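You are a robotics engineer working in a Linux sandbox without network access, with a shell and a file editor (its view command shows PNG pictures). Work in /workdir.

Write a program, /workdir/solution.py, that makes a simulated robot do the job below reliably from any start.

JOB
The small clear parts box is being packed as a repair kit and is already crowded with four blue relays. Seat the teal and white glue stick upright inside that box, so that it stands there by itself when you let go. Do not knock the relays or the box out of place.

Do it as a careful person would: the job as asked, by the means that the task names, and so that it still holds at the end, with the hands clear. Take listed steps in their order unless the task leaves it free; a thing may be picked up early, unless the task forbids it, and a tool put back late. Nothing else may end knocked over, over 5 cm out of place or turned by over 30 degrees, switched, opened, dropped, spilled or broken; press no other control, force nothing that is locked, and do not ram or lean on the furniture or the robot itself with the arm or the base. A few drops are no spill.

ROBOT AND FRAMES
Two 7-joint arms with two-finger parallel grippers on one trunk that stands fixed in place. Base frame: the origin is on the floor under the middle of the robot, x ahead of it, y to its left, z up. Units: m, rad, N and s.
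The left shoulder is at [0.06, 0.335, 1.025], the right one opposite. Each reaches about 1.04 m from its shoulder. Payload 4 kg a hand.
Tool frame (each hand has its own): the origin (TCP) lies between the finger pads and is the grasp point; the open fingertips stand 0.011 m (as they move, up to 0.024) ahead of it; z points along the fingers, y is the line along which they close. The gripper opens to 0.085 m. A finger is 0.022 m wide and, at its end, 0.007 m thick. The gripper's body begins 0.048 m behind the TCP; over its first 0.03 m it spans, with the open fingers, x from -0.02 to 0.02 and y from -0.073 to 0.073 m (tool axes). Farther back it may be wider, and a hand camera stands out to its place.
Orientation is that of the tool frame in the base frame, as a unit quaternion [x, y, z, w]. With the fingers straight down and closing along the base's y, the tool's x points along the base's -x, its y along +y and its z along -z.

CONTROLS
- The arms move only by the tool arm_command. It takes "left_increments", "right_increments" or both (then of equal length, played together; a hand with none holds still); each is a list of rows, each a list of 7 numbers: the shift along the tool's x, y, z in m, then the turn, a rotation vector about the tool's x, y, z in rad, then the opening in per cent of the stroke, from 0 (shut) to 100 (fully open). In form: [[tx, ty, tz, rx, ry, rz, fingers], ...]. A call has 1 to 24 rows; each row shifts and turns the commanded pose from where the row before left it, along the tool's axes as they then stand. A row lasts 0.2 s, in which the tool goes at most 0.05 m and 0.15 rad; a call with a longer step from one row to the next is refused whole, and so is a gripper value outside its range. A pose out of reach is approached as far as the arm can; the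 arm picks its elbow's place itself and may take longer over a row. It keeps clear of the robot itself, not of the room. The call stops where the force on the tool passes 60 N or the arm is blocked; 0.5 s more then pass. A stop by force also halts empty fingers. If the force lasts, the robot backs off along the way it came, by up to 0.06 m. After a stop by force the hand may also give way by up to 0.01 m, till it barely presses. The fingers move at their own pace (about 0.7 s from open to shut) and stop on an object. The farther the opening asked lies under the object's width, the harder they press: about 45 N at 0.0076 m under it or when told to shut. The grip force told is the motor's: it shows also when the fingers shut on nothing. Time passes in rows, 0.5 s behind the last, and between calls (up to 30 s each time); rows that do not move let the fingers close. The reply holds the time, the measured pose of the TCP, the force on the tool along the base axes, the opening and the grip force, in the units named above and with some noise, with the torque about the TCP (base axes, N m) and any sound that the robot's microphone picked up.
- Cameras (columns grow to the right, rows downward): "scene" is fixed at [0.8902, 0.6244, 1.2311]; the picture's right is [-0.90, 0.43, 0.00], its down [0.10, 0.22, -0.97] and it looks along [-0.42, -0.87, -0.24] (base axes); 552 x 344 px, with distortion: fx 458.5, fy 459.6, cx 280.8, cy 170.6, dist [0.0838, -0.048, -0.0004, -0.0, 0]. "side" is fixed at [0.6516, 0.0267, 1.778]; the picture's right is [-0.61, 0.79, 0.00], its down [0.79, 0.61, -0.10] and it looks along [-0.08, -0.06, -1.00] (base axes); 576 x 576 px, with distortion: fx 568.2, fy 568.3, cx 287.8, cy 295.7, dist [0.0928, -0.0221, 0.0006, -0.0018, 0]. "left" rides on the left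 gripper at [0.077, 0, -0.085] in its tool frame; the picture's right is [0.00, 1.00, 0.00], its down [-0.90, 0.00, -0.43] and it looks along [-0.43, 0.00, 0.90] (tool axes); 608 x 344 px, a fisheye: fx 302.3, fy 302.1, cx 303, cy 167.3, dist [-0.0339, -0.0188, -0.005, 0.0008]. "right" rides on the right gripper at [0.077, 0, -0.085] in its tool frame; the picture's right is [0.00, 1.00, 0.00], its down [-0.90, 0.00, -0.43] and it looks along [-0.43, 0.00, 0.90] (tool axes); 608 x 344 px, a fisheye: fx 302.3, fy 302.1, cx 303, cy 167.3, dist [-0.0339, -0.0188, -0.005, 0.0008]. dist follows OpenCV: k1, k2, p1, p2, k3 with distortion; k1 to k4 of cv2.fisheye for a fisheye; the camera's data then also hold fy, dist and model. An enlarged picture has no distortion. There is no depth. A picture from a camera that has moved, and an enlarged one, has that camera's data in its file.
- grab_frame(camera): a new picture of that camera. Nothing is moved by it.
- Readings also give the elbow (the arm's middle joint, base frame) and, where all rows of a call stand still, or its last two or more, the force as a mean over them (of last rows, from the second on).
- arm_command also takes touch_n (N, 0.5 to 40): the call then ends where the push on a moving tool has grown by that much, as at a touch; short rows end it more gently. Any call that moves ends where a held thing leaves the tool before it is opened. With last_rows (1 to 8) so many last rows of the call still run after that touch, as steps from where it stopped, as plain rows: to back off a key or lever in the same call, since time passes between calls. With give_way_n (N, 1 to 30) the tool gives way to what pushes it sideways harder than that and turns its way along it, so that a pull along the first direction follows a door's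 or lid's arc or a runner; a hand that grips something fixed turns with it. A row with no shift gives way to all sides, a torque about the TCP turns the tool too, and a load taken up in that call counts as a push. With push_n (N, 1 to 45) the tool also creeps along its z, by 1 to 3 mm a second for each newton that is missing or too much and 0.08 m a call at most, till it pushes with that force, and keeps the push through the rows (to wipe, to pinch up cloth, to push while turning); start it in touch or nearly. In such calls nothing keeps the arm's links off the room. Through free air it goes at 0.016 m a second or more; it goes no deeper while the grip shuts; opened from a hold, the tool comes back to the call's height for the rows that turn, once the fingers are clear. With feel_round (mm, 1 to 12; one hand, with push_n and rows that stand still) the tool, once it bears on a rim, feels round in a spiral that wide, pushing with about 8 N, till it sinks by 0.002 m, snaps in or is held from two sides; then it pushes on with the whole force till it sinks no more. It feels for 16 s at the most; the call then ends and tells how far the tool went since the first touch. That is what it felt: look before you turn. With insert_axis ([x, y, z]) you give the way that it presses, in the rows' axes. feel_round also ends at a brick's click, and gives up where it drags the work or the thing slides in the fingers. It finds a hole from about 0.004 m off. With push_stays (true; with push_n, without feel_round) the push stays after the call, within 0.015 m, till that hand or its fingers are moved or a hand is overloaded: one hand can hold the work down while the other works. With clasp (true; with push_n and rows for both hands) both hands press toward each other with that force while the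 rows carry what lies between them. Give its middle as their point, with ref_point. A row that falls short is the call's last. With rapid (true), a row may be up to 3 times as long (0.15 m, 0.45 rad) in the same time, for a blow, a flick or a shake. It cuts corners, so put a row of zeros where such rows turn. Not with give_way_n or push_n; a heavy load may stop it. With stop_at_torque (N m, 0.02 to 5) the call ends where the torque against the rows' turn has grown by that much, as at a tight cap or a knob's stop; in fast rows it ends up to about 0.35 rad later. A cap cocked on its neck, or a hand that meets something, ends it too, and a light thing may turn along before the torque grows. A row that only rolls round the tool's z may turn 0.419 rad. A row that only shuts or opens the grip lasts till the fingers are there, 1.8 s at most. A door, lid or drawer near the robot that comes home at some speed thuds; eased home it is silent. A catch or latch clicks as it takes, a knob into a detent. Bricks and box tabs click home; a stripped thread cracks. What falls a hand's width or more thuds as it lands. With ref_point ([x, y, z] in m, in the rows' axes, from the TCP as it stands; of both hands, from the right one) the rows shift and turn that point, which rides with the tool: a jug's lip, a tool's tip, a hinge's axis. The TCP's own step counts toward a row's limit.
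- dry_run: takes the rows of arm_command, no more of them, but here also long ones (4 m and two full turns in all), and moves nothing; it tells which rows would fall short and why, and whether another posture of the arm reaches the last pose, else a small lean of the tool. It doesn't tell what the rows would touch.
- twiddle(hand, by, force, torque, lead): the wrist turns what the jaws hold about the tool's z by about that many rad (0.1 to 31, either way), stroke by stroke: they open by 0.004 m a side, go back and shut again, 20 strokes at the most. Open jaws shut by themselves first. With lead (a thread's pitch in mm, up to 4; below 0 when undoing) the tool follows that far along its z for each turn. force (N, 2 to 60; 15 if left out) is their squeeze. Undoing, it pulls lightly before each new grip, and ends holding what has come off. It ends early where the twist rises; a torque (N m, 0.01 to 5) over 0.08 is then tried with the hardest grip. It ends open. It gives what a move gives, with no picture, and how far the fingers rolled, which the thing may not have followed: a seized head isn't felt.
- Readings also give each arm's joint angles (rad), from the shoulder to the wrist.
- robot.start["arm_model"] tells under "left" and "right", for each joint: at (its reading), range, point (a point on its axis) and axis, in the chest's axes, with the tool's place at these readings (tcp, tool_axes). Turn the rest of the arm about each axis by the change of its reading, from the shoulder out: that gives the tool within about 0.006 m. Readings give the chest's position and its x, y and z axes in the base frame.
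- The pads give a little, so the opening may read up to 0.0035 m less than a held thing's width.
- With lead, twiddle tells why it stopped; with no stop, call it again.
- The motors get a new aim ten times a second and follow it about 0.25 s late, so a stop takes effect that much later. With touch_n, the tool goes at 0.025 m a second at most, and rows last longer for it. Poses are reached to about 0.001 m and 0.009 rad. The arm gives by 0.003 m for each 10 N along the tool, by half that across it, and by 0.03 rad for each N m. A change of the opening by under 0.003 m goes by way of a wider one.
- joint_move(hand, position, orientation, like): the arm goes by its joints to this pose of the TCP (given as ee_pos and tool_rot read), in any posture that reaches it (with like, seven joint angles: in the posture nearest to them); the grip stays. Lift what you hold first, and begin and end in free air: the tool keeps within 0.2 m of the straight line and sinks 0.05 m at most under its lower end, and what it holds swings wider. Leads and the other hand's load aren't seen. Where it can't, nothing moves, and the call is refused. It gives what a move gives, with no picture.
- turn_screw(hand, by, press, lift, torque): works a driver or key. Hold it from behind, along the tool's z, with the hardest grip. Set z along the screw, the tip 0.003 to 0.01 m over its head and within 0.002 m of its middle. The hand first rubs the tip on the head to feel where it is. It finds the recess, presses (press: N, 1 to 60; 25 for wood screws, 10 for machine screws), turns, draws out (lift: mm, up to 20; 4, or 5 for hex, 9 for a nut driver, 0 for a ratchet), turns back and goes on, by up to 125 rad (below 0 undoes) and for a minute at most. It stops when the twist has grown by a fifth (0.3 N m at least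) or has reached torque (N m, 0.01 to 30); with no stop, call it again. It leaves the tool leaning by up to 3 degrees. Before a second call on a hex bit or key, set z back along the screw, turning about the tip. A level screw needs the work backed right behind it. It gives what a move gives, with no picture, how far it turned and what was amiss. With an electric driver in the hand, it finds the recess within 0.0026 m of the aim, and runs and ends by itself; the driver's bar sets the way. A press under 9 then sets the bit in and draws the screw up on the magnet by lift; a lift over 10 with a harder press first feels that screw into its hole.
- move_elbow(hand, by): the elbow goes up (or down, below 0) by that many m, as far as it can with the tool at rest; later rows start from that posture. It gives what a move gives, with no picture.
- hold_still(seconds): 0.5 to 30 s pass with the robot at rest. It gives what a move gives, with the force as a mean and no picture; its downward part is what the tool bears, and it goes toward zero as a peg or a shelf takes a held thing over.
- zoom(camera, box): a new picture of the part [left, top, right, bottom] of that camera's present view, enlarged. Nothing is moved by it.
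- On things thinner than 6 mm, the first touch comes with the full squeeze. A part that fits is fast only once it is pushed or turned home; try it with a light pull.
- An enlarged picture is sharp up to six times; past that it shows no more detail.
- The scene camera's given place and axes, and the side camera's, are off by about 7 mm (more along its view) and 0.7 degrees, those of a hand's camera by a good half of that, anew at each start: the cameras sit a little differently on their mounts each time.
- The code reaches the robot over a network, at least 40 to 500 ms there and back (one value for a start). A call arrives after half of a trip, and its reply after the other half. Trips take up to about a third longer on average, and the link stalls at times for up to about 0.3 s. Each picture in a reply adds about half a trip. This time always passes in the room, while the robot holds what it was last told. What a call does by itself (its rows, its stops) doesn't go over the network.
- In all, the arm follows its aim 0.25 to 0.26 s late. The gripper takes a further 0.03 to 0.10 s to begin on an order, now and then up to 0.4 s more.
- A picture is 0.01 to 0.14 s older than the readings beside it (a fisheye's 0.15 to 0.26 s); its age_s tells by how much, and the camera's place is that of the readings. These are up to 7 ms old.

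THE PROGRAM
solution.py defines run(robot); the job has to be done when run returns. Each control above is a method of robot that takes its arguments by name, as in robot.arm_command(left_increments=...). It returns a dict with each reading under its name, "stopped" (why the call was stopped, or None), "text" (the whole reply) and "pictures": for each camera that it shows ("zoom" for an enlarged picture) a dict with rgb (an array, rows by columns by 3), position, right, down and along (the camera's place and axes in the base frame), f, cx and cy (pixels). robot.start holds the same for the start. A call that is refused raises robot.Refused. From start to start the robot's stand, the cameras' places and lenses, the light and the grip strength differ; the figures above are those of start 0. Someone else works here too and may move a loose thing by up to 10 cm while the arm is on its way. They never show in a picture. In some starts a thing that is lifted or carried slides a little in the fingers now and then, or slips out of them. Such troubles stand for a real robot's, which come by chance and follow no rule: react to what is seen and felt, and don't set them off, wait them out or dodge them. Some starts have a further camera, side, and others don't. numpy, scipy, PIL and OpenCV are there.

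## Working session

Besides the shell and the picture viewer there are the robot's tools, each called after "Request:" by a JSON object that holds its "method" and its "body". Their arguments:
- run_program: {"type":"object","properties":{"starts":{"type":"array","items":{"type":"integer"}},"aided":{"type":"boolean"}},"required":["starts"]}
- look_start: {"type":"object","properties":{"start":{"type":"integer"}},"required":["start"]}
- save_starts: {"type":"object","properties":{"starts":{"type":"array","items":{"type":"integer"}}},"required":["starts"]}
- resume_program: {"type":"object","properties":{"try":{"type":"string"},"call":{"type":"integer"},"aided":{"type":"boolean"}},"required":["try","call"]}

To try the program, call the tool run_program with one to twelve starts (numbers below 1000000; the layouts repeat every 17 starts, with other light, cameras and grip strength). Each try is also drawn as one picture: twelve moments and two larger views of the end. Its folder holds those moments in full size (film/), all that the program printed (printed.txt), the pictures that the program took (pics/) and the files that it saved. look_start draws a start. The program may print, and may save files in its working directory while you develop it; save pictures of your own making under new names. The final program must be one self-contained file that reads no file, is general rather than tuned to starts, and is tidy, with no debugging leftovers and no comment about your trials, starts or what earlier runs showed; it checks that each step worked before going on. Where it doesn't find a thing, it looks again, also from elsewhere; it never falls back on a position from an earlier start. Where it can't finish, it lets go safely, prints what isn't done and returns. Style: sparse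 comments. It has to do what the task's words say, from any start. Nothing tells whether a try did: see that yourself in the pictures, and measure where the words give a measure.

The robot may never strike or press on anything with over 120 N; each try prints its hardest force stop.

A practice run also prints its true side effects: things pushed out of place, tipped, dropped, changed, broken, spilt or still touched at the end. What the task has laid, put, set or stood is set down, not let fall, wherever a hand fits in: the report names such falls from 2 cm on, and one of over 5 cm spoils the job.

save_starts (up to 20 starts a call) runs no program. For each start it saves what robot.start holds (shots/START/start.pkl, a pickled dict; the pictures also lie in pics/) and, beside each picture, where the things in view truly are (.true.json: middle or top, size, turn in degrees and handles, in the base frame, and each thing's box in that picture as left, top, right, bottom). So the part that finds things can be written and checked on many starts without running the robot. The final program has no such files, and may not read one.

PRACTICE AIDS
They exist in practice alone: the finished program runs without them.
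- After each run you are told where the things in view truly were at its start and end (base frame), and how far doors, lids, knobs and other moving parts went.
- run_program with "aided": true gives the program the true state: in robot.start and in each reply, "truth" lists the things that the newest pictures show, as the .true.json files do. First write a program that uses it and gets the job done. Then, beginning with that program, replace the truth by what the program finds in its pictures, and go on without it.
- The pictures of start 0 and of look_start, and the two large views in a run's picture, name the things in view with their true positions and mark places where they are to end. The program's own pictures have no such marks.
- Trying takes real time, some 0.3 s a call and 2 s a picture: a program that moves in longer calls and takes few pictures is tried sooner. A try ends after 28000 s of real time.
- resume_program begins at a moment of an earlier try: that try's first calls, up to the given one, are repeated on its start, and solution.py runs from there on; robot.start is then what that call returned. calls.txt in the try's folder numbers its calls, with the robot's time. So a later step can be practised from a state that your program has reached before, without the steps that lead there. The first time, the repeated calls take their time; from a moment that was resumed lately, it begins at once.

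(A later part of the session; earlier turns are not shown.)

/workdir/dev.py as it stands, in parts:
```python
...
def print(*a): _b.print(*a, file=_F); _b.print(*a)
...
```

```bash
cd /workdir && cat part_robot.py; cat build.sh; cat dev.py; cat fault_drop.py; cat summ.sh
```

```text
# The robot

class Hand:
    def __init__(self, robot, name):
        self.robot, self.name = robot, name
        self.side = 1 if name == "left" else -1
        self.shoulder = np.array([0.06, 0.335 * self.side, 1.025])
        self.read(robot.start)
        self.aim, self.opening = (self.position, self.axes), 100.0
        self.lens = robot.start["pictures"][name]
        view = View(self.lens, name)
        self.camera_place = (view.origin - self.position) @ self.axes
        self.camera_axes = self.axes.T @ view.axes
        self.mount = np.zeros(6)
        self.held = self.taken_at = None
        self.drift = np.zeros(3)

    def read(self, reply):
        self.position = np.array(reply[self.name + "_ee_pos"], float)
        self.axes = Rotation.from_quat(reply[self.name + "_tool_rot"]).as_matrix()
        self.width = reply[self.name + "_grip_width"]

    def heading(self, point):
        return np.arctan2(point[1] - self.shoulder[1], point[0] - self.shoulder[0])

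    def reaches(self, position, axes):
        return np.linalg.norm(position - HAND_LENGTH * axes[:, 2] - self.shoulder) < WRIST_REACH

    def facing(self, point, lean=GRASP_LEAN):
        """Tool axes for work at the point, turned aside from the other hand as far as the reach allows."""
        options = [posture(self.heading(point) + offset * self.side, lean) for offset in (0.35, 0.2, 0)]
        return next((axes for axes in options if self.reaches(point, axes)), options[-1])

    # Moving

    def command(self, rows, **options):
        reply = self.robot.arm_command(**{self.name + "_increments": np.array(rows).tolist()}, **options)
        return reply["stopped"]

    def settle(self):
        self.read(self.robot.hold_still(seconds=0.8))
        if self.held and self.width < 1.5 * STICK_RADIUS:
            self.held, self.aim = None, (self.position, self.axes)
            raise Slipped

    def finish(self, position, axes, stopped):
        self.settle()
        arrived = (not stopped and np.linalg.norm(self.position - position) < 0.005
                   and Rotation.from_matrix(self.axes.T @ axes).magnitude() < 0.04)
        self.aim = (position, axes) if arrived else (self.position, self.axes)
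        return arrived

    def move(self, position, axes=None, step=0.03, **options):
        """Straight move from the last commanded pose; tells whether it got there."""
        start, start_axes = self.aim
        axes = start_axes if axes is None else axes
        shift, rotation = position - start, Rotation.from_matrix(start_axes.T @ axes).as_rotvec()
        count = int(max(np.linalg.norm(shift) / step, np.linalg.norm(rotation) / min(0.12, 10 * step))) + 1
        rows = [[*(shift @ start_axes @ turn(rotation * i / count) / count), *(rotation / count), self.opening]
                for i in range(count)]
        stopped = any(self.command(rows[i:i + 24], **options) for i in range(0, count, 24))
        return self.finish(position, axes, stopped)

    def swing(self, position, axes):
        """Move by the joints, in free air, into a posture that leaves them room to go on."""
        try:
            reply = self.robot.joint_move(hand=self.name, position=position.tolist(), like=EASY_JOINTS,
                                          orientation=Rotation.from_matrix(axes).as_quat().tolist())
        except self.robot.Refused:
            return self.move(position, axes)
        return self.finish(position, axes, reply["stopped"])

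    def rise(self, height):
        return self.move(np.append(self.aim[0][:2], max(height, self.aim[0][2])), step=0.015)

    def grip(self, opening):
        if opening != self.opening:
            self.opening = float(opening)
            self.command([[0, 0, 0, 0, 0, 0, self.opening]])
            self.settle()

    # Looking

    def viewpoint(self, target, axes, distance, pitch):
        """The pose that shows the target at this distance, so far below the picture's middle."""
        sight = self.camera_axes @ [0, np.sin(pitch), np.cos(pitch)]
        return target - axes @ (self.camera_place + sight * distance), axes

    def glance(self):
        return View(self.robot.grab_frame(camera=self.name)["pictures"][self.name], self.name).correct(self.mount)

    def look(self, point, radius):
        """Enlarged picture of a ball round the point, or the whole picture if that is out of view."""
        local = ((point - self.position) @ self.axes - self.camera_place) @ self.camera_axes
        slopes = local[:2] / max(local[2], 1e-3)
        pixel = cv2.fisheye.distortPoints(slopes[None, None], np.eye(3), np.array(self.lens["dist"], float))[0, 0]
        pixel = pixel * self.lens["f"] + [self.lens["cx"], self.lens["cy"]]
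        half = self.lens["f"] * radius / np.linalg.norm(local)
        low, high = np.clip([pixel - half, pixel + half], 0, self.lens["rgb"].shape[1::-1]).astype(int)
        if min(high - low) < 0.7 * half or np.abs(slopes).max() > 1.2:
            return self.glance()
        reply = self.robot.zoom(camera=self.name, box=[*low.tolist(), *high.tolist()])
        return View(reply["pictures"]["zoom"], self.name).correct(self.mount)

    # Handling the stick

    def take(self, stick):
        """Shuts the fingers on the stick; tells whether they hold it."""
        self.grip(0)
        if abs(self.width - 2 * CAP_RADIUS) > 0.005:
            return False
        self.held = Stick((stick.top - self.position) @ self.axes * [1, 0, 1], stick.axis @ self.axes * [1, 0, 1])
        self.taken_at = self.position, self.axes
        return True

    def stick(self):
        return Stick(self.position + self.axes @ self.held.top, self.axes @ self.held.axis)

    def upright(self, foot):
        """The pose in which the held stick stands upright with its foot here."""
        axes = self.facing(foot + UP * (STICK_LENGTH - GRASP_DEPTH), np.arccos(-self.held.axis[2]))
        axes = Rotation.align_vectors([UP], [axes @ self.held.axis])[0].as_matrix() @ axes
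        return foot - axes @ self.held.foot, axes

    def carry(self, foot, step):
        """Takes the stick's foot there, upright, unless something is touched; learns the arm's steady error."""
        arrived = self.move(*self.upright(foot - self.drift), step=step, touch_n=2)
        if arrived:
            self.drift += 0.5 * (self.stick().foot - foot)
        return arrived

    def put_down(self, position, axes):
        """Lowers the stick into about this pose of the hand, and lets go once it rests there."""
        self.move(position + UP * CARRY_HEIGHT, axes, step=0.015)
        touched = not self.move(position - UP * 0.01, step=0.003, touch_n=2)
        if touched and np.linalg.norm(self.position - position) < 0.015:
            self.let_go()
        return not self.held

    def let_go(self):
        self.held = None
        self.grip(max(self.opening, HALF_OPEN))
        self.move(self.aim[0] - 0.09 * self.axes[:, 2], step=0.01)


class Job:
    def __init__(self, robot):
        self.robot = robot
        self.holder, self.watcher = self.hands = Hand(robot, "right"), Hand(robot, "left")
        self.safe_height = max(hand.shoulder[2] + 0.12 for hand in self.hands)
        self.relays = self.gap = self.table = self.home = None

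    def parking(self, hand, offset=OVERVIEWS[0][0], lean=OVERVIEWS[0][1]):
        return np.array([0.6, offset * hand.side, self.safe_height]), posture(-0.3 * hand.side, lean)

    def park(self, hand, *overview):
        pose = self.parking(hand, *overview)
        if not hand.move(*pose):
            hand.swing(*pose)

    def watch(self, target, heading, lean):
        hand = self.watcher
        poses = [hand.viewpoint(target, posture(heading + offset, lean), 0.33, -0.12)
                 for offset in np.arange(0, 0.6, 0.1)]
        hand.move(*next((pose for pose in poses if hand.reaches(*pose)), poses[-1]))

    def search(self, colour, radius, width):
        """Yields likely places of this colour, from one overview after another."""
        for overview in OVERVIEWS:
            for hand in self.hands:
                self.park(hand, *overview)
            views = [View(self.robot.grab_frame(camera=name)["pictures"][name], name)
                     for name in ("scene", "side") if name in self.robot.start["pictures"]]
            yield from spot(views + [hand.glance() for hand in self.hands], colour, radius, width)[:3]

    def survey(self, centre):
        """Measures the relays from several sides; with both hands free, calibrates the cameras too."""
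        if not spot([hand.look(centre, 0.07) for hand in self.hands], *RELAYS_PATCH):
            return False
        hands = [hand for hand in self.hands if not hand.held]
        views = []
        for hand in hands:
            for offset, lean, roll, distance, pitch in SURVEY_VIEWS:
                axes = posture(hand.heading(centre) - offset * hand.side, lean, roll * hand.side)
                hand.move(*hand.viewpoint(centre, axes, distance, pitch))
                views.append(hand.look(centre, 0.055))
            if hand is self.holder:
                self.park(hand)
        self.watch(centre + UP * 0.01, *SIDE_VIEWS[0])
        views.append(self.watcher.look(centre, 0.055))
        relays = guess_relays(views, centre)
        if relays is None:
            return False
        mounts = {hand.name: hand.mount for hand in self.hands}
        relays, mounts, misfit = fit_relays(views, relays, mounts, calibrate=len(hands) == 2)
        if misfit > 0.0007:
            return False
        for hand in self.hands:
            hand.mount = mounts[hand.name]
        self.relays = relays
        return True

    def find_gap(self):
        if not any(self.survey(centre) for centre in self.search(*RELAYS_PATCH)):
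            raise Unfinished("the box with the four relays was not found")
        self.gap, room = widest_gap(self.relays)
        self.table = self.gap[2] - BOX_FLOOR
        if room < STICK_RADIUS:
            raise Unfinished("the relays leave no gap wide enough")

    def sight(self, cap):
        return fit_stick([hand.look(cap, 0.1) for hand in self.hands], cap)

    def find_stick(self):
        for cap in self.search(*CAP_PATCH):
            stick = self.sight(cap)
            if stick and -0.01 < stick.foot[2] - self.table < BOX_HEIGHT + STICK_LENGTH:
                return stick
        raise Unfinished("the glue stick was not found")

    def inspect(self, stick, side_view):
        """The stick as both hands see it from close by; None if it has gone from there."""
        self.watch(stick.cap, *side_view)
        axes = self.holder.facing(stick.cap)
        self.holder.move(stick.cap - 0.11 * axes[:, 2] + 0.025 * UP, axes)
        return self.sight(stick.cap)

    def is_seated(self, stick):
        return stick.tilt < 0.08 and np.linalg.norm(stick.foot - self.gap) < 0.006

    def pick(self, stick):
        """Grips the standing stick by its cap, checking on the way that it is still there."""
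        hand = self.holder
        axes = hand.facing(stick.cap)
        hand.grip(100)
        return all(hand.move(stick.cap - distance * axes[:, 2], axes, step=0.012)
                   and stick.is_shown(hand.look(stick.cap, 0.04)) for distance in (0.06, 0)) and hand.take(stick)

    def measure(self):
        """Finds anew how the stick sits in the fingers; tells whether it and the relays were made out."""
        hand, expected = self.holder, self.holder.stick()
        views = [hand.look(expected.middle, 0.055),
                 self.watcher.look((expected.top + self.gap) / 2, (expected.top - self.gap)[2] / 2 + 0.025)]
        stick = fit_held_stick(views, expected, hand.axes[:, 1], self.relays)
        if stick:
            hand.held = Stick((stick.top - hand.position) @ hand.axes, stick.axis @ hand.axes)
        return stick is not None

    def line_up(self, height, tolerance):
        """Brings the foot over the gap at this height, correcting by sight."""
        for slack in (1, 1, 1.5, 2):
            if not (self.holder.carry(self.gap + UP * height, 0.005) and self.measure()):
                return False
            stick = self.holder.stick()
            if np.linalg.norm((stick.foot - self.gap)[:2]) < slack * tolerance and stick.tilt < slack * 0.03:
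                return True
        return False

    def lower(self):
        touched = not self.holder.carry(self.gap - UP * 0.005, 0.002)
        self.measure()
        return touched and self.is_seated(self.holder.stick())

    def seat(self):
        hand = self.holder
        for side_view in 2 * SIDE_VIEWS:
            hand.rise(self.gap[2] + CARRY_HEIGHT + (hand.position - hand.stick().foot)[2])
            if self.relays is None:
                self.find_gap()
            self.watch(self.gap + UP * 0.025, *side_view)
            if self.line_up(CARRY_HEIGHT, 0.004) and self.line_up(HOVER_HEIGHT, 0.001) and self.lower():
                return
            self.relays = None
        raise Unfinished("the stick could not be brought down into the gap")

    def clearance(self, position, axes):
        """How far the half-open hand stays above the table and the box."""
        points = position + HAND_POINTS @ axes.T
        over_box = np.linalg.norm(points[:, :2] - self.gap[:2], axis=1) < BOX_RADIUS
        return np.min(points[:, 2] - self.table - BOX_HEIGHT * over_box)

    def fallen_grips(self, stick):
        """Yields cost, hand and pose of the grips that can lift a lying or leaning stick."""
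        for angle, lean in itertools.product(np.arange(0, 2 * np.pi, 0.05), np.arange(0.7, 2.3, 0.1)):
            inward = [np.cos(angle), np.sin(angle)] @ across(stick.axis)
            frame = np.c_[inward, np.cross(stick.axis, inward), stick.axis]
            axes = frame @ posture(0, lean)
            if abs(axes[2, 1]) > 0.2 or axes[2, 2] > 0:
                continue
            fingertips = 0.023 * np.sin(lean) + 0.011 * abs(np.cos(lean))
            for depth, overlap in itertools.product((0.012, 0.02, 0.04, 0.06), (0.005, 0.008, 0.012, 0.02)):
                position = stick.top - stick.axis * depth + inward * (overlap - fingertips)
                standing = self.home + UP * STICK_LENGTH + (position - stick.top) @ frame
                cramped = max(0.01 - self.clearance(standing, posture(0, lean)), 0)
                cost = abs(lean - GRASP_LEAN) + 15 * (abs(depth - GRASP_DEPTH) + cramped) - 60 * overlap
                if self.clearance(position, axes) > 0.0015:
                    yield from ((cost, hand, position, axes) for hand in self.hands if hand.reaches(position, axes))

    def stand_up(self, stick):
        """Lifts the fallen stick and stands it where it stood at first."""
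        grips = list(self.fallen_grips(stick))
        if not grips:
            raise Unfinished("the glue stick has fallen where no hand can grip it")
        _, hand, position, axes = min(grips, key=lambda grip: grip[0])
        for each in self.hands:
            self.park(each)
        hand.grip(HALF_OPEN)
        above = position + 0.06 * unit(UP - axes[2, 1] * axes[:, 1])
        if hand.swing(np.append(above[:2], self.safe_height), axes) and hand.move(above, axes):
            hand.move(position, step=0.004, touch_n=2)
            if hand.take(stick):
                hand.rise(self.safe_height)
                hand.swing(*hand.upright(np.append(self.home[:2], self.safe_height - STICK_LENGTH)))
                if not hand.put_down(*hand.upright(self.home)):
                    raise Unfinished("the fallen glue stick could not be stood up")
        hand.grip(HALF_OPEN)
        hand.rise(self.safe_height)
        hand.swing(*self.parking(hand))

    def attempt(self, side_view):
        """One go at the job, from wherever the stick is; tells whether it then stands in the box."""
        stick = self.find_stick()
        if self.home is None:
            self.home = np.append(stick.foot[:2], self.table)
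        stick = self.inspect(stick, side_view)
        if stick is None or self.is_seated(stick):
            return stick is not None
        if stick.tilt > 0.15:
            self.stand_up(stick)
            return False
        if self.pick(stick):
            self.seat()
        self.holder.let_go()
        stick = self.sight(self.gap + UP * (STICK_LENGTH - GRASP_DEPTH))
        return stick is not None and self.is_seated(stick)

    def work(self):
        for hand in self.hands:
            hand.swing(*self.parking(hand))
        self.find_gap()
        for side_view in 3 * SIDE_VIEWS:
            try:
                if self.attempt(side_view):
                    return
            except Slipped:
                self.relays = None
                for hand in self.hands:
                    hand.rise(self.safe_height)
                    hand.grip(100)
        raise Unfinished("the stick would not stay in the fingers or in the gap")

    def clear_away(self):
        """Puts the stick back if it is still held, and takes the hands away."""
        for hand in self.hands:
            try:
                if hand.held:
                    hand.rise(hand.taken_at[0][2] + CARRY_HEIGHT)
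                    if not hand.put_down(*hand.taken_at):
                        print("Not done: the stick is still held, as it could not be put down safely.")
                self.park(hand)
            except (Slipped, self.robot.Refused) as error:
                print(f"Not done: the {self.name} hand was not cleared: {error!r}")


def run(robot):
    job = Job(robot)
    try:
        job.work()
        print("The glue stick stands in the box.")
    except (Unfinished, robot.Refused) as error:
        print(f"Not done: the glue stick does not stand in the box: {error}")
    finally:
        job.clear_away()
#!/bin/bash
cd /workdir; cat part_vision.py part_robot.py > core.py; cat core.py dev.py "$@" > solution.py; python3 -c "import solution"


import pickle as _pickle, builtins as _b, traceback as _tb, time as _time
_run = run
class _Spy:
    def __init__(s, robot): s._r, s.log, s.start, s.Refused = robot, [], robot.start, robot.Refused
    def __getattr__(s, name):
        f = getattr(s._r, name)
        def g(**k):
            try: r = f(**k)
            except s._r.Refused as e:
                s.log.append((name, k, str(e))); _F.write(f'  {name} REFUSED {e}\n'); raise
            s.log.append((name, k, r))
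            h = k.get('hand') or ('left' if 'left_increments' in k else 'right' if 'right_increments' in k else None)
            if h and h + '_ee_pos' in r:
                _F.write(f"  {len(s.log)} t={r['time']} {name} {h} {r[h+'_ee_pos']} w={r[h+'_grip_width']} j={r[h+'_joint angles']} {(r['stopped'] or '')[:90]} {[l for l in r['text'].splitlines() if 'sound' in l or 'heard' in l or 'microphone' in l] or ''}\n")
            elif r.get('pictures'):
                t = [(o['name'][:5], o['centre'], o.get('tilt')) for o in r.get('truth', []) if o['name'] in ('glue stick', 'clear parts box')]
                _F.write(f"  {len(s.log)} {name} {k.get('camera')} {t or ''}\n")
            return r
        return g
def _show(v):
    if isinstance(v, Stick): return f'Stick(foot={np.round(v.foot,4)} axis={np.round(v.axis,3)})'
    if isinstance(v, np.ndarray): return str(np.round(v, 4).tolist())
    if isinstance(v, (list, tuple)): return '[' + ', '.join(map(_show, v)) + ']'
    return str(v)
def _trace(owner, name, extra=None):
    f = owner[name] if isinstance(owner, dict) else getattr(owner, name)
    def g(*a, **k):
        r = f(*a, **k)
        t = extra(a, r) if extra else _show(r)
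        if t: _F.write(f'{name.upper()} {t}\n')
        return r
    owner.__setitem__(name, g) if isinstance(owner, dict) else setattr(owner, name, g)
_trace(globals(), 'spot'); _trace(globals(), 'fit_stick'); _trace(globals(), 'widest_gap')
_trace(globals(), 'fit_relays', lambda a, r: f'misfit {r[2]:.5f} mounts {[np.round(m*1000,1).tolist() for m in r[1].values()]} four-blob views {[int(bool(relay_blobs(v, r[0][:, :3].mean(0)))) for v in a[0]]}')
_trace(globals(), 'fit_held_stick', lambda a, r: 'None' if r is None else f'dtop {np.round((r.top-a[1].top)*1000,1)} dfoot {np.round((r.foot-a[1].foot)*1000,1)}')
_trace(Job, 'measure', lambda a, r: f'{r} foot-gap {np.round((a[0].holder.stick().foot-a[0].gap)*1000,1)} tilt {a[0].holder.stick().tilt:.3f}')
_trace(Job, 'is_seated', lambda a, r: f'{r} {np.round((a[1].foot-a[0].gap)*1000,1)} tilt {a[1].tilt:.3f}')
for _n in ('survey', 'pick', 'attempt'): _trace(Job, _n)
_trace(Stick, 'is_shown', lambda a, r: (lambda p: f'{r} {int(np.sum(np.abs(a[0].cap_distances(a[1], p)) < 0.002))} of {len(p)}')(a[1].edges("teal", a[0].cap, 0.04)))
_trace(Hand, 'finish', lambda a, r: '' if r else f'short {a[0].name} by {np.round((a[0].position-a[1])*1000,1)}')
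def print(*a): _b.print(*a, file=_F); _b.print(*a)
def run(robot):
    global _F
    _F = open('dev.txt', 'w'); spy = _Spy(robot); t0 = _time.process_time()
    try: _run(spy)
    except Exception: _F.write(_tb.format_exc()); _b.print('CRASH', _tb.format_exc()[-200:])
    _F.write(f'cpu {_time.process_time()-t0:.0f}\n'); _F.close()
    _pickle.dump((robot.start, spy.log), open('log.pkl', 'wb'))


# Practice only: lets the stick fall once, at a place picked from the start's readings.
_seat = Job.seat
def _faulty_seat(self):
    if not getattr(self, 'dropped', False):
        self.dropped = True
        rng = np.random.default_rng(int(abs(self.robot.start['right_ee_pos'][0]) * 1e4))
        hand = self.holder; foot = hand.stick().foot
        kind = _KINDS[rng.integers(len(_KINDS))]
        hand.rise(hand.position[2] + 0.08)
        if kind == 'table':
            place = foot + [rng.uniform(0.02, 0.04), rng.uniform(-0.07, -0.02), 0.012]
        elif kind == 'box':
            place = self.gap + [rng.uniform(-0.012, 0.012), rng.uniform(-0.012, 0.012), rng.uniform(0.03, 0.07)]
        else:
            place = foot + [0, 0, rng.uniform(0.01, 0.05)]
        position, axes = hand.upright(place)
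        hand.move(np.append(position[:2], hand.position[2]), axes)
        if kind == 'table':
            tip = turn(0.33 * level(rng.uniform(0, 2 * np.pi)))
            position, axes = place + tip @ (position - place), tip @ axes
        hand.move(position, axes)
        _F.write(f'FAULT drop {kind} {_show(hand.stick())}\n')
        hand.command([[0, 0, 0, 0, 0, 0, 100]] * 3 + [[0, 0, -0.03, 0, 0, 0, 100]] * 2 + [[0, 0, 0, 0, 0, 0, 100]] * 5 + [[0, 0, 0, 0, 0, 0, 0]] * 5)
    return _seat(self)
Job.seat = _faulty_seat
_KINDS = ['table', 'table', 'box']
_grips = Job.fallen_grips
def _logged_grips(self, stick):
    g = list(_grips(self, stick))
    if g:
        c, h, p, a = min(g, key=lambda x: x[0])
        _F.write(f'GRIPS {len(g)} cost {c:.2f} {h.name} pos {_show(p)} z {_show(a[:,2])} lean {np.arccos(-a[:,2]@stick.axis):.2f} clearance {self.clearance(p,a):.4f}\n')
    return g
Job.fallen_grips = _logged_grips
#!/bin/bash
for d in "$@"; do echo "== $d"; grep -vE "^  [0-9]" $d/dev.txt | grep -vE "^(SPOT|WIDEST|SURVEY True|PICK True|FIT_RELAYS|cpu)" | cut -c1-130; done
```

```bash
cd /workdir && ./build.sh && cp core.py solution.py && wc -l solution.py
```

```text
778 solution.py
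```

Request:
{"method": "run_program", "body": {"starts": [27,28,29]}}

```text
start 27: the program ran to its end; ended at 268 s after 161 calls; force stops 0; side effects: none; picture: runs/011_start27/film.png
truly, at the start (base frame, m): glue stick middle [0.75, 0.02, 0.908], turned -90.0 degrees; clear parts box middle [0.87, -0.005, 0.885], turned -70.0 degrees
truly, at the end (base frame, m): glue stick middle [0.867, -0.003, 0.91], turned -101.0 degrees; clear parts box middle [0.869, -0.005, 0.885], turned -70.0 degrees; fn key middle [0.8, -0.211, 0.876], slid to -0.0 (shut 0.0, open 0.001); left ctrl key middle [0.807, -0.229, 0.876], slid to -0.0 (shut 0.0, open 0.001); left alt key middle [0.815, -0.246, 0.876], slid to -0.0 (shut 0.0, open 0.001); left shift key middle [0.821, -0.215, 0.876], slid to -0.0 (shut 0.0, open 0.001); menu key middle [0.823, -0.266, 0.876], slid to -0.0 (shut 0.0, open 0.001); z key middle [0.833, -0.244, 0.876], slid to -0.0 (shut 0.0, open 0.001); caps key middle [0.835, -0.204, 0.876], slid to -0.0 (shut 0.0, open 0.001); x key middle [0.84, -0.261, 0.876], slid to -0.0 (shut 0.0, open 0.001); a key middle [0.845, -0.228, 0.876], slid to -0.0 (shut 0.0, open 0.001); tab key middle [0.85, -0.195, 0.876], slid to -0.0 (shut 0.0, open 0.001); s key middle [0.852, -0.245, 0.876], slid to -0.0 (shut 0.0, open 0.001); c key middle [0.848, -0.278, 0.876], slid to -0.0 (shut 0.0, open 0.001); q key middle [0.859, -0.217, 0.876], slid to -0.0 (shut 0.0, open 0.001); d key middle [0.86, -0.263, 0.876], slid to -0.0 (shut 0.0, open 0.001)
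truly, parts that move: fn key slides from 0 (shut) to 1 (open) mm: -0 at the start, -0 to -0 on the way, -0 at the end; left ctrl key slides from 0 (shut) to 1 (open) mm: -0 at the start, -0 to -0 on the way, -0 at the end; left alt key slides from 0 (shut) to 1 (open) mm: -0 at the start, -0 to -0 on the way, -0 at the end; left shift key slides from 0 (shut) to 1 (open) mm: -0 at the start, -0 to -0 on the way, -0 at the end; menu key slides from 0 (shut) to 1 (open) mm: -0 at the start, -0 to -0 on the way, -0 at the end; z key slides from 0 (shut) to 1 (open) mm: -0 at the start, -0 to -0 on the way, -0 at the end; caps key slides from 0 (shut) to 1 (open) mm: -0 at the start, -0 to -0 on the way, -0 at the end; x key slides from 0 (shut) to 1 (open) mm: -0 at the start, -0 to -0 on the way, -0 at the end
The glue stick stands in the box.

start 28: the program ran to its end; ended at 132 s after 94 calls; force stops 0; side effects: none; picture: runs/011_start28/film.png
truly, at the start (base frame, m): glue stick middle [0.7, 0.02, 0.908], turned -90.0 degrees; clear parts box middle [0.82, -0.005, 0.885], turned -70.0 degrees; fn key middle [0.75, -0.211, 0.876], slid to -0.0 (shut 0.0, open 0.001); left ctrl key middle [0.757, -0.229, 0.876], slid to -0.0 (shut 0.0, open 0.001); left shift key middle [0.771, -0.215, 0.876], slid to -0.0 (shut 0.0, open 0.001); left alt key middle [0.765, -0.246, 0.876], slid to -0.0 (shut 0.0, open 0.001); caps key middle [0.785, -0.204, 0.876], slid to -0.0 (shut 0.0, open 0.001); menu key middle [0.773, -0.266, 0.876], slid to -0.0 (shut 0.0, open 0.001); z key middle [0.783, -0.244, 0.876], slid to -0.0 (shut 0.0, open 0.001); tab key middle [0.8, -0.195, 0.876], slid to -0.0 (shut 0.0, open 0.001); a key middle [0.795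, -0.228, 0.876], slid to -0.0 (shut 0.0, open 0.001)
truly, at the end (base frame, m): glue stick middle [0.819, -0.004, 0.91], turned -96.0 degrees; clear parts box middle [0.819, -0.005, 0.885], turned -70.0 degrees; fn key middle [0.75, -0.211, 0.876], slid to -0.0 (shut 0.0, open 0.001); left ctrl key middle [0.757, -0.229, 0.876], slid to -0.0 (shut 0.0, open 0.001); left alt key middle [0.765, -0.246, 0.876], slid to -0.0 (shut 0.0, open 0.001); left shift key middle [0.771, -0.215, 0.876], slid to -0.0 (shut 0.0, open 0.001); menu key middle [0.773, -0.266, 0.876], slid to -0.0 (shut 0.0, open 0.001); z key middle [0.783, -0.244, 0.876], slid to -0.0 (shut 0.0, open 0.001); caps key middle [0.785, -0.204, 0.876], slid to -0.0 (shut 0.0, open 0.001); x key middle [0.79, -0.261, 0.876], slid to -0.0 (shut 0.0, open 0.001); a key middle [0.795, -0.228, 0.876], slid to -0.0 (shut 0.0, open 0.001); tab key middle [0.8, -0.195, 0.876], slid to -0.0 (shut 0.0, open 0.001); s key middle [0.802, -0.245, 0.876], slid to -0.0 (shut 0.0, open 0.001); c key middle [0.798, -0.278, 0.876], slid to -0.0 (shut 0.0, open 0.001); q key middle [0.809, -0.217, 0.876], slid to -0.0 (shut 0.0, open 0.001); d key middle [0.81, -0.263, 0.876], slid to -0.0 (shut 0.0, open 0.001)
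truly, parts that move: fn key slides from 0 (shut) to 1 (open) mm: -0 at the start, -0 to -0 on the way, -0 at the end; left ctrl key slides from 0 (shut) to 1 (open) mm: -0 at the start, -0 to -0 on the way, -0 at the end; left shift key slides from 0 (shut) to 1 (open) mm: -0 at the start, -0 to -0 on the way, -0 at the end; left alt key slides from 0 (shut) to 1 (open) mm: -0 at the start, -0 to -0 on the way, -0 at the end; caps key slides from 0 (shut) to 1 (open) mm: -0 at the start, -0 to -0 on the way, -0 at the end; menu key slides from 0 (shut) to 1 (open) mm: -0 at the start, -0 to -0 on the way, -0 at the end; z key slides from 0 (shut) to 1 (open) mm: -0 at the start, -0 to -0 on the way, -0 at the end; tab key slides from 0 (shut) to 1 (open) mm: -0 at the start, -0 to -0 on the way, -0 at the end
The glue stick stands in the box.

start 29: the program ran to its end; ended at 162 s after 106 calls; force stops 0; side effects: none; picture: runs/011_start29/film.png
truly, at the start (base frame, m): glue stick middle [0.7, 0.02, 0.908], turned -90.0 degrees; clear parts box middle [0.82, -0.005, 0.885], turned -70.0 degrees; fn key middle [0.75, -0.211, 0.876], slid to -0.0 (shut 0.0, open 0.001); left ctrl key middle [0.757, -0.229, 0.876], slid to -0.0 (shut 0.0, open 0.001); left shift key middle [0.771, -0.215, 0.876], slid to -0.0 (shut 0.0, open 0.001); left alt key middle [0.765, -0.246, 0.876], slid to -0.0 (shut 0.0, open 0.001); caps key middle [0.785, -0.204, 0.876], slid to -0.0 (shut 0.0, open 0.001); menu key middle [0.773, -0.266, 0.876], slid to -0.0 (shut 0.0, open 0.001); z key middle [0.783, -0.244, 0.876], slid to -0.0 (shut 0.0, open 0.001); tab key middle [0.8, -0.195, 0.876], slid to -0.0 (shut 0.0, open 0.001)
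truly, at the end (base frame, m): glue stick middle [0.818, -0.003, 0.91], turned -100.0 degrees; clear parts box middle [0.819, -0.005, 0.885], turned -70.0 degrees; fn key middle [0.75, -0.211, 0.876], slid to -0.0 (shut 0.0, open 0.001); left ctrl key middle [0.757, -0.229, 0.876], slid to -0.0 (shut 0.0, open 0.001); left alt key middle [0.765, -0.246, 0.876], slid to -0.0 (shut 0.0, open 0.001); left shift key middle [0.771, -0.215, 0.876], slid to -0.0 (shut 0.0, open 0.001); menu key middle [0.773, -0.266, 0.876], slid to -0.0 (shut 0.0, open 0.001); z key middle [0.783, -0.244, 0.876], slid to -0.0 (shut 0.0, open 0.001); caps key middle [0.785, -0.204, 0.876], slid to -0.0 (shut 0.0, open 0.001); x key middle [0.79, -0.261, 0.876], slid to -0.0 (shut 0.0, open 0.001); a key middle [0.795, -0.228, 0.876], slid to -0.0 (shut 0.0, open 0.001); tab key middle [0.8, -0.195, 0.876], slid to -0.0 (shut 0.0, open 0.001); s key middle [0.802, -0.245, 0.876], slid to -0.0 (shut 0.0, open 0.001); c key middle [0.798, -0.278, 0.876], slid to -0.0 (shut 0.0, open 0.001); q key middle [0.809, -0.217, 0.876], slid to -0.0 (shut 0.0, open 0.001); d key middle [0.81, -0.263, 0.876], slid to -0.0 (shut 0.0, open 0.001)
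truly, parts that move: fn key slides from 0 (shut) to 1 (open) mm: -0 at the start, -0 to -0 on the way, -0 at the end; left ctrl key slides from 0 (shut) to 1 (open) mm: -0 at the start, -0 to -0 on the way, -0 at the end; left shift key slides from 0 (shut) to 1 (open) mm: -0 at the start, -0 to -0 on the way, -0 at the end; left alt key slides from 0 (shut) to 1 (open) mm: -0 at the start, -0 to -0 on the way, -0 at the end; caps key slides from 0 (shut) to 1 (open) mm: -0 at the start, -0 to -0 on the way, -0 at the end; menu key slides from 0 (shut) to 1 (open) mm: -0 at the start, -0 to -0 on the way, -0 at the end; z key slides from 0 (shut) to 1 (open) mm: -0 at the start, -0 to -0 on the way, -0 at the end; tab key slides from 0 (shut) to 1 (open) mm: -0 at the start, -0 to -0 on the way, -0 at the end
The glue stick stands in the box.
```

```bash
cd /workdir && cp core.py good_v2.py && cut -c1-170 runs/011_start27/calls.txt | sed -n 55,161p
```

```text
55 87.8 s hold_still
56 91.7 s arm_command
57 93.3 s hold_still
58 93.7 s zoom
59 94.2 s zoom
60 97.8 s arm_command
61 99.6 s hold_still
62 100.0 s zoom
63 102.2 s arm_command
64 103.8 s hold_still
65 104.2 s zoom
66 106.0 s arm_command
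67 107.7 s hold_still
68 110.1 s arm_command
69 111.7 s hold_still
70 114.3 s arm_command
71 115.9 s hold_still
72 117.8 s arm_command
73 119.4 s hold_still
74 121.2 s arm_command
75 122.9 s hold_still
76 126.5 s arm_command
77 128.1 s hold_still
78 130.8 s arm_command
79 132.5 s hold_still
80 132.8 s grab_frame
81 133.2 s grab_frame
82 133.8 s grab_frame
83 134.3 s grab_frame
84 134.8 s zoom
85 135.3 s zoom
86 139.5 s arm_command
87 141.2 s hold_still
88 144.7 s arm_command
89 146.3 s hold_still
90 146.7 s zoom
91 147.2 s zoom
92 150.2 s arm_command
93 151.9 s hold_still
94 152.3 s zoom
95 154.2 s arm_command
96 155.9 s hold_still
97 156.2 s zoom
98 158.7 s arm_command
99 160.4 s hold_still
100 162.4 s arm_command
101 164.0 s hold_still
102 167.3 s arm_command
103 168.9 s hold_still
104 171.9 s arm_command
105 173.5 s hold_still
106 173.9 s grab_frame
107 174.4 s grab_frame
108 174.9 s grab_frame
109 175.6 s grab_frame
110 176.2 s zoom
111 176.7 s zoom
112 179.4 s arm_command
113 181.0 s hold_still
114 181.4 s zoom
115 183.8 s arm_command
116 185.4 s hold_still
117 185.7 s zoom
118 189.3 s arm_command
119 191.0 s hold_still
120 191.3 s zoom
121 193.6 s arm_command
122 195.2 s hold_still
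123 195.5 s zoom
124 198.4 s arm_command
125 200.1 s hold_still
126 200.4 s zoom
127 202.2 s arm_command
128 203.9 s hold_still
129 209.6 s arm_command
130 215.2 s arm_command
131 220.8 s arm_command
132 222.2 s arm_command
133 223.8 s hold_still
134 224.1 s zoom
135 224.6 s zoom
136 226.7 s arm_command
137 228.4 s hold_still
138 228.8 s zoom
139 229.3 s zoom
140 233.2 s arm_command
141 234.8 s hold_still
142 235.1 s zoom
143 235.7 s zoom
144 238.2 s arm_command
145 239.8 s hold_still
146 240.1 s zoom
147 240.6 s zoom
148 244.6 s arm_command
149 246.3 s hold_still
150 246.6 s zoom
151 247.1 s zoom
152 249.7 s arm_command
153 251.5 s hold_still
154 254.4 s arm_command
155 256.1 s hold_still
156 256.4 s zoom
157 256.9 s zoom
158 260.9 s arm_command
159 262.6 s hold_still
160 265.7 s arm_command
161 267.4 s hold_still
```

View /workdir/runs/011_start27/film.png

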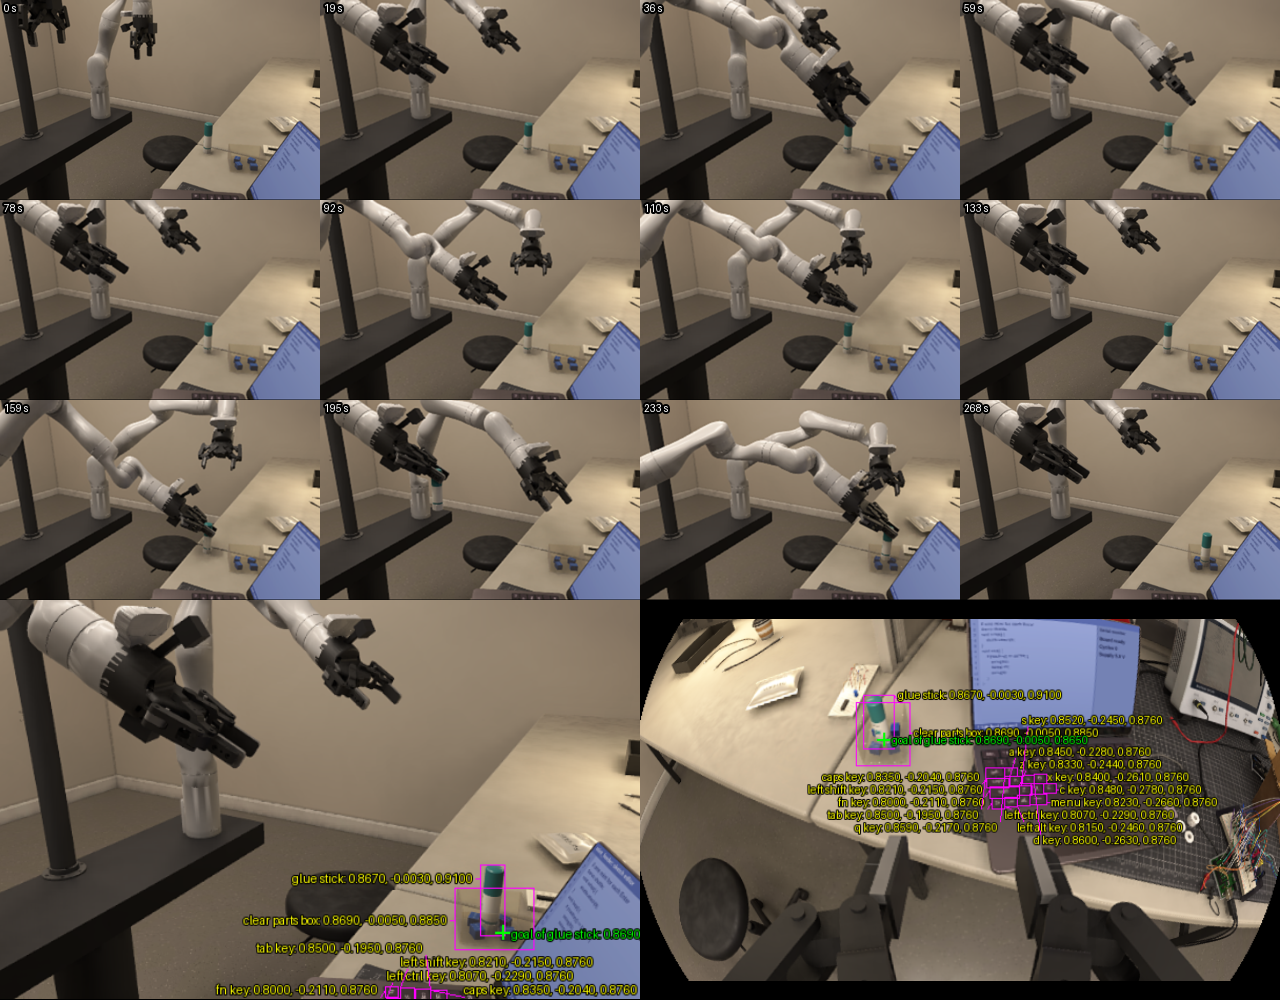

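```bash
cd /workdir && cat > solution.py <<'E'
def run(robot):
    print(robot.start["text"][:900])
E
```

```text
(no output)
```

Request:
{"method": "resume_program", "body": {"try": "011_start27", "call": 68, "aided": true}}

```text
start 27: the program ran to its end; ended at 106 s after 0 calls; force stops 0; side effects: none; picture: runs/012_start27/film.png
truly, at the start (base frame, m): glue stick middle [0.75, 0.02, 0.908], turned -90.0 degrees; clear parts box middle [0.87, -0.005, 0.885], turned -70.0 degrees
truly, at the end (base frame, m): glue stick middle [0.75, 0.019, 0.908], turned -93.0 degrees; clear parts box middle [0.87, -0.005, 0.885], turned -70.0 degrees; blue relay middle [0.846, 0.002, 0.869], turned -90.0 degrees; blue relay middle [0.856, -0.026, 0.869], turned -53.0 degrees; blue relay middle [0.883, 0.015, 0.869], turned -16.0 degrees; blue relay middle [0.893, -0.013, 0.869], turned 21.0 degrees; backtick key middle [0.864, -0.184, 0.876], slid to -0.0 (shut 0.0, open 0.001); fn key middle [0.8, -0.211, 0.876], slid to -0.0 (shut 0.0, open 0.001); tab key middle [0.85, -0.195, 0.876], slid to -0.0 (shut 0.0, open 0.001); caps key middle [0.835, -0.204, 0.876], slid to -0.0 (shut 0.0, open 0.001); esc key middle [0.882, -0.181, 0.876], slid to -0.0 (shut 0.0, open 0.001); left shift key middle [0.821, -0.215, 0.876], slid to -0.0 (shut 0.0, open 0.001); 1 key middle [0.871, -0.201, 0.876], slid to -0.0 (shut 0.0, open 0.001); left ctrl key middle [0.807, -0.229, 0.876], slid to -0.0 (shut 0.0, open 0.001); q key middle [0.859, -0.217, 0.876], slid to -0.0 (shut 0.0, open 0.001); neighbour's breadboard middle [0.983, 0.125, 0.871], turned -80.0 degrees
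truly, parts that move: fn key slides from 0 (shut) to 1 (open) mm: -0 at the start, -0 to -0 on the way, -0 at the end; left ctrl key slides from 0 (shut) to 1 (open) mm: -0 at the start, -0 to -0 on the way, -0 at the end; left alt key slides from 0 (shut) to 1 (open) mm: -0 at the start, -0 to -0 on the way, -0 at the end; left shift key slides from 0 (shut) to 1 (open) mm: -0 at the start, -0 to -0 on the way, -0 at the end; menu key slides from 0 (shut) to 1 (open) mm: -0 at the start, -0 to -0 on the way, -0 at the end; z key slides from 0 (shut) to 1 (open) mm: -0 at the start, -0 to -0 on the way, -0 at the end; caps key slides from 0 (shut) to 1 (open) mm: -0 at the start, -0 to -0 on the way, -0 at the end; x key slides from 0 (shut) to 1 (open) mm: -0 at the start, -0 to -0 on the way, -0 at the end
time: 106.0
left_ee_pos: [0.6909, 0.1942, 1.0756]
left_tool_rot: [0.701, -0.507, 0.406, 0.294]
left_ft_force: [0.5, 0.2, 0.1]
left_moment: [0.02, 0.0, 0.01]
left_grip_width: 0.0851
left_finger_force: 0.0
left_joint angles: [-0.545, 0.789, -0.658, 1.251, -0.668, 1.047, 1.653]
left_elbow: [0.3079, 0.4905, 1.3238]
right_ee_pos: [0.7494, 0.0193, 1.0157]
right_tool_rot: [0.864, 0.054, 0.499, -0.032]
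right_ft_force: [-0.1, 0.5, 0.0]
right_moment: [-0.02, 0.02, 0.0]
right_grip_width: 0.0002
right_finger_force: 23.2
right_joint angles: [1.122, 0.826, 0.876, 1.503, -0.803, 0.087, 0.134]
right_elbow: [0.2036, -0.0535, 1.3054]
right joints allow a turn about the tool's z of: [3.665, -4.887]
chest position: [0.0, 0.0001, 1.0247]
chest axes: [[1.0, 0.0, 0.0], [0.0, 1.0, 0.0], [0.0, 0.0, 1.0]]
stopped in row 6 (right hand): the held thing left the tool; the commanded pose is now the measured one
```

```bash
cd /workdir && cp good_v2.py solution.py; ls runs | tail -5
```

```text
010_start4
011_start27
011_start28
011_start29
012_start27
```

```bash
cd /workdir && grep -h -B2 -A2 REFUSED runs/010_start*/dev.txt | cut -c1-330 | head -50; python3 - <<'E'
import pickle,glob
s=pickle.load(open(sorted(glob.glob('shots/*/start.pkl'))[0],'rb'))
import pprint; pprint.pprint(s['arm_model']['right'])
E
```

```text
  101 t=161.1 arm_command left [0.6002, 0.2206, 1.1451] w=0.0852 j=[-0.464, 0.044, -0.586, 1.976, -0.784, 0.195, 0.894]  
  103 t=164.1 arm_command left [0.6005, 0.2206, 1.1448] w=0.044 j=[-0.463, 0.044, -0.585, 1.974, -0.777, 0.197, 0.888]  
  joint_move REFUSED it found no way there; nothing moved
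  106 t=170.1 arm_command left [0.7623, -0.0632, 1.1441] w=0.044 j=[0.461, 1.03, -0.154, 0.023, 0.031, 1.499, 0.503]  
FINISH short left by [-24.4  40.2  -1.1]
--
  128 t=205.2 arm_command right [0.5995, -0.2198, 1.1446] w=0.085 j=[0.768, 0.002, 0.663, 2.011, -0.873, 0.209, 0.965]  
  130 t=209.4 arm_command left [0.6003, 0.2187, 1.1451] w=0.044 j=[-0.592, 0.052, -0.731, 1.972, -0.698, 0.178, 0.805]  
  joint_move REFUSED it found no way there; nothing moved
  133 t=215.5 arm_command left [0.7627, -0.062, 1.1451] w=0.044 j=[0.456, 1.023, -0.244, 0.042, 0.117, 1.487, 0.501]  
FINISH short left by [-24.   41.4   0.2]
--
  155 t=251.1 arm_command right [0.5987, -0.2228, 1.1462] w=0.085 j=[0.716, -0.002, 0.621, 2.007, -0.883, 0.225, 0.986]  
  157 t=255.3 arm_command left [0.5981, 0.2209, 1.1453] w=0.044 j=[-0.628, 0.047, -0.757, 1.97, -0.693, 0.195, 0.803]  
  joint_move REFUSED it found no way there; nothing moved
  160 t=261.4 arm_command left [0.7621, -0.0607, 1.1436] w=0.044 j=[0.456, 1.023, -0.278, 0.045, 0.155, 1.487, 0.506]  
FINISH short left by [-24.4  42.6  -1.1]
--
  182 t=297.2 arm_command right [0.5996, -0.2194, 1.1453] w=0.085 j=[0.744, 0.002, 0.637, 2.005, -0.838, 0.213, 0.932]  
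  184 t=301.8 arm_command left [0.5997, 0.2216, 1.1442] w=0.044 j=[-0.632, 0.052, -0.759, 1.977, -0.761, 0.182, 0.878]  
  joint_move REFUSED it found no way there; nothing moved
  187 t=308.0 arm_command left [0.7621, -0.0622, 1.144] w=0.044 j=[0.457, 1.023, -0.262, 0.044, 0.141, 1.487, 0.496]  
FINISH short left by [-24.6  41.2  -0.9]
--
  106 t=171.1 arm_command right [0.6067, -0.0027, 0.8875] w=0.0247 j=[-0.023, 1.302, -1.614, 1.557, -1.384, -1.487, -1.463]  
  108 t=176.9 arm_command right [0.606, -0.0032, 1.1433] w=0.0247 j=[0.105, 0.949, -1.77, 1.019, -1.635, -1.763, -1.075]  
  joint_move REFUSED it found no way there; nothing moved
  111 t=185.4 arm_command right [0.6309, 0.0118, 1.1275] w=0.0247 j=[1.159, 0.339, 0.684, 1.777, -3.035, -0.056, -3.079]  
  112 t=186.3 arm_command right [0.632, 0.0107, 1.1272] w=0.0247 j=[1.143, 0.335, 0.668, 1.782, -3.037, -0.045, -3.079]  
--
  101 t=148.5 arm_command left [0.5987, 0.2193, 1.1465] w=0.085 j=[-0.407, 0.035, -0.529, 1.976, -0.778, 0.199, 0.878]  
  103 t=151.1 arm_command right [0.599, -0.2174, 1.1456] w=0.0451 j=[1.108, -0.01, 0.991, 2.016, -0.805, 0.201, 0.906]  
  joint_move REFUSED it found no way there; nothing moved
  106 t=158.4 arm_command right [0.691, -0.0305, 1.1425] w=0.0451 j=[0.614, 0.97, 0.84, 0.042, -0.463, 1.862, 1.808]  
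FINISH short right by [-12.5 -22.   -2.7]
--
  128 t=188.9 arm_command right [0.5999, -0.2209, 1.1429] w=0.0451 j=[-0.412, 0.042, -0.531, 1.984, -0.84, 0.192, 0.944]  
  130 t=193.4 arm_command left [0.5987, 0.2189, 1.1467] w=0.085 j=[-0.436, 0.035, -0.562, 1.972, -0.747, 0.202, 0.848]  
  joint_move REFUSED it found no way there; nothing moved
  133 t=199.6 arm_command right [0.6913, -0.0319, 1.1443] w=0.0451 j=[0.583, 0.974, -0.248, 0.059, 0.602, 1.838, 1.78]  
FINISH short right by [-12.1 -23.6  -0.5]
--
  155 t=229.5 arm_command right [0.5994, -0.2204, 1.1444] w=0.0451 j=[-0.18, 0.028, -0.297, 1.988, -0.855, 0.199, 0.955]  
  157 t=233.6 arm_command left [0.6008, 0.2208, 1.1464] w=0.085 j=[-0.501, 0.044, -0.623, 1.97, -0.771, 0.197, 0.88]  
  joint_move REFUSED it found no way there; nothing moved
  160 t=239.5 arm_command right [0.688, -0.0395, 1.1441] w=0.0451 j=[0.562, 0.972, -0.147, 0.038, 0.461, 1.868, 1.703]  
FINISH short right by [-17.8 -34.2  -0.5]
--
  182 t=271.1 arm_command right [0.5978, -0.2195, 1.1449] w=0.0451 j=[-0.291, 0.028, -0.412, 1.988, -0.831, 0.195, 0.929]  
  184 t=276.4 arm_command left [0.5997, 0.219, 1.1474] w=0.085 j=[-0.541, 0.044, -0.675, 1.967, -0.688, 0.192, 0.792]  
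{'at': [-0.25813, 0.23667, -0.81804, 1.32802, 0.17261, 1.64899, 2.60909],
 'axis': [[0.0, 0.0, 1.0],
          [0.2552, 0.9669, 0.0],
          [-0.2266, 0.0598, -0.9721],
          [-0.5115, 0.8421, 0.1711],
          [-0.859, -0.5059, -0.0782],
          [-0.5075, 0.8617, -0.0001],
          [-0.0001, 0.0, 1.0]],
 'point': [[0.06, -0.33, -0.1284],
           [0.0586, -0.3352, 0.0],
           [0.1047, -0.3539, 0.2045],
           [0.1491, -0.3612, 0.4101],
           [0.3249, -0.2503, 0.4275],
           [0.4158, -0.1966, 0.4358],
           [0.4157, -0.1965, 0.2683]],
 'range': [[-3.05433, 3.05433],
           [-2.19911, 2.19911],
           [-3.05433, 3.05433],
           [0.03491, 2.53073],
           [-3.05433, 3.05433],
           [-2.04204, 2.04204],
           [-3.05433, 3.05433]],
 'slides': [False, False, False, False, False, False, False],
 'tcp': [0.4157, -0.1965, 0.1263],
 'tool_axes': [[-1.0, 0.0003, -0.0001],
               [0.0003, 1.0, 0.0],
               [0.0001, 0.0, -1.0]]}
```

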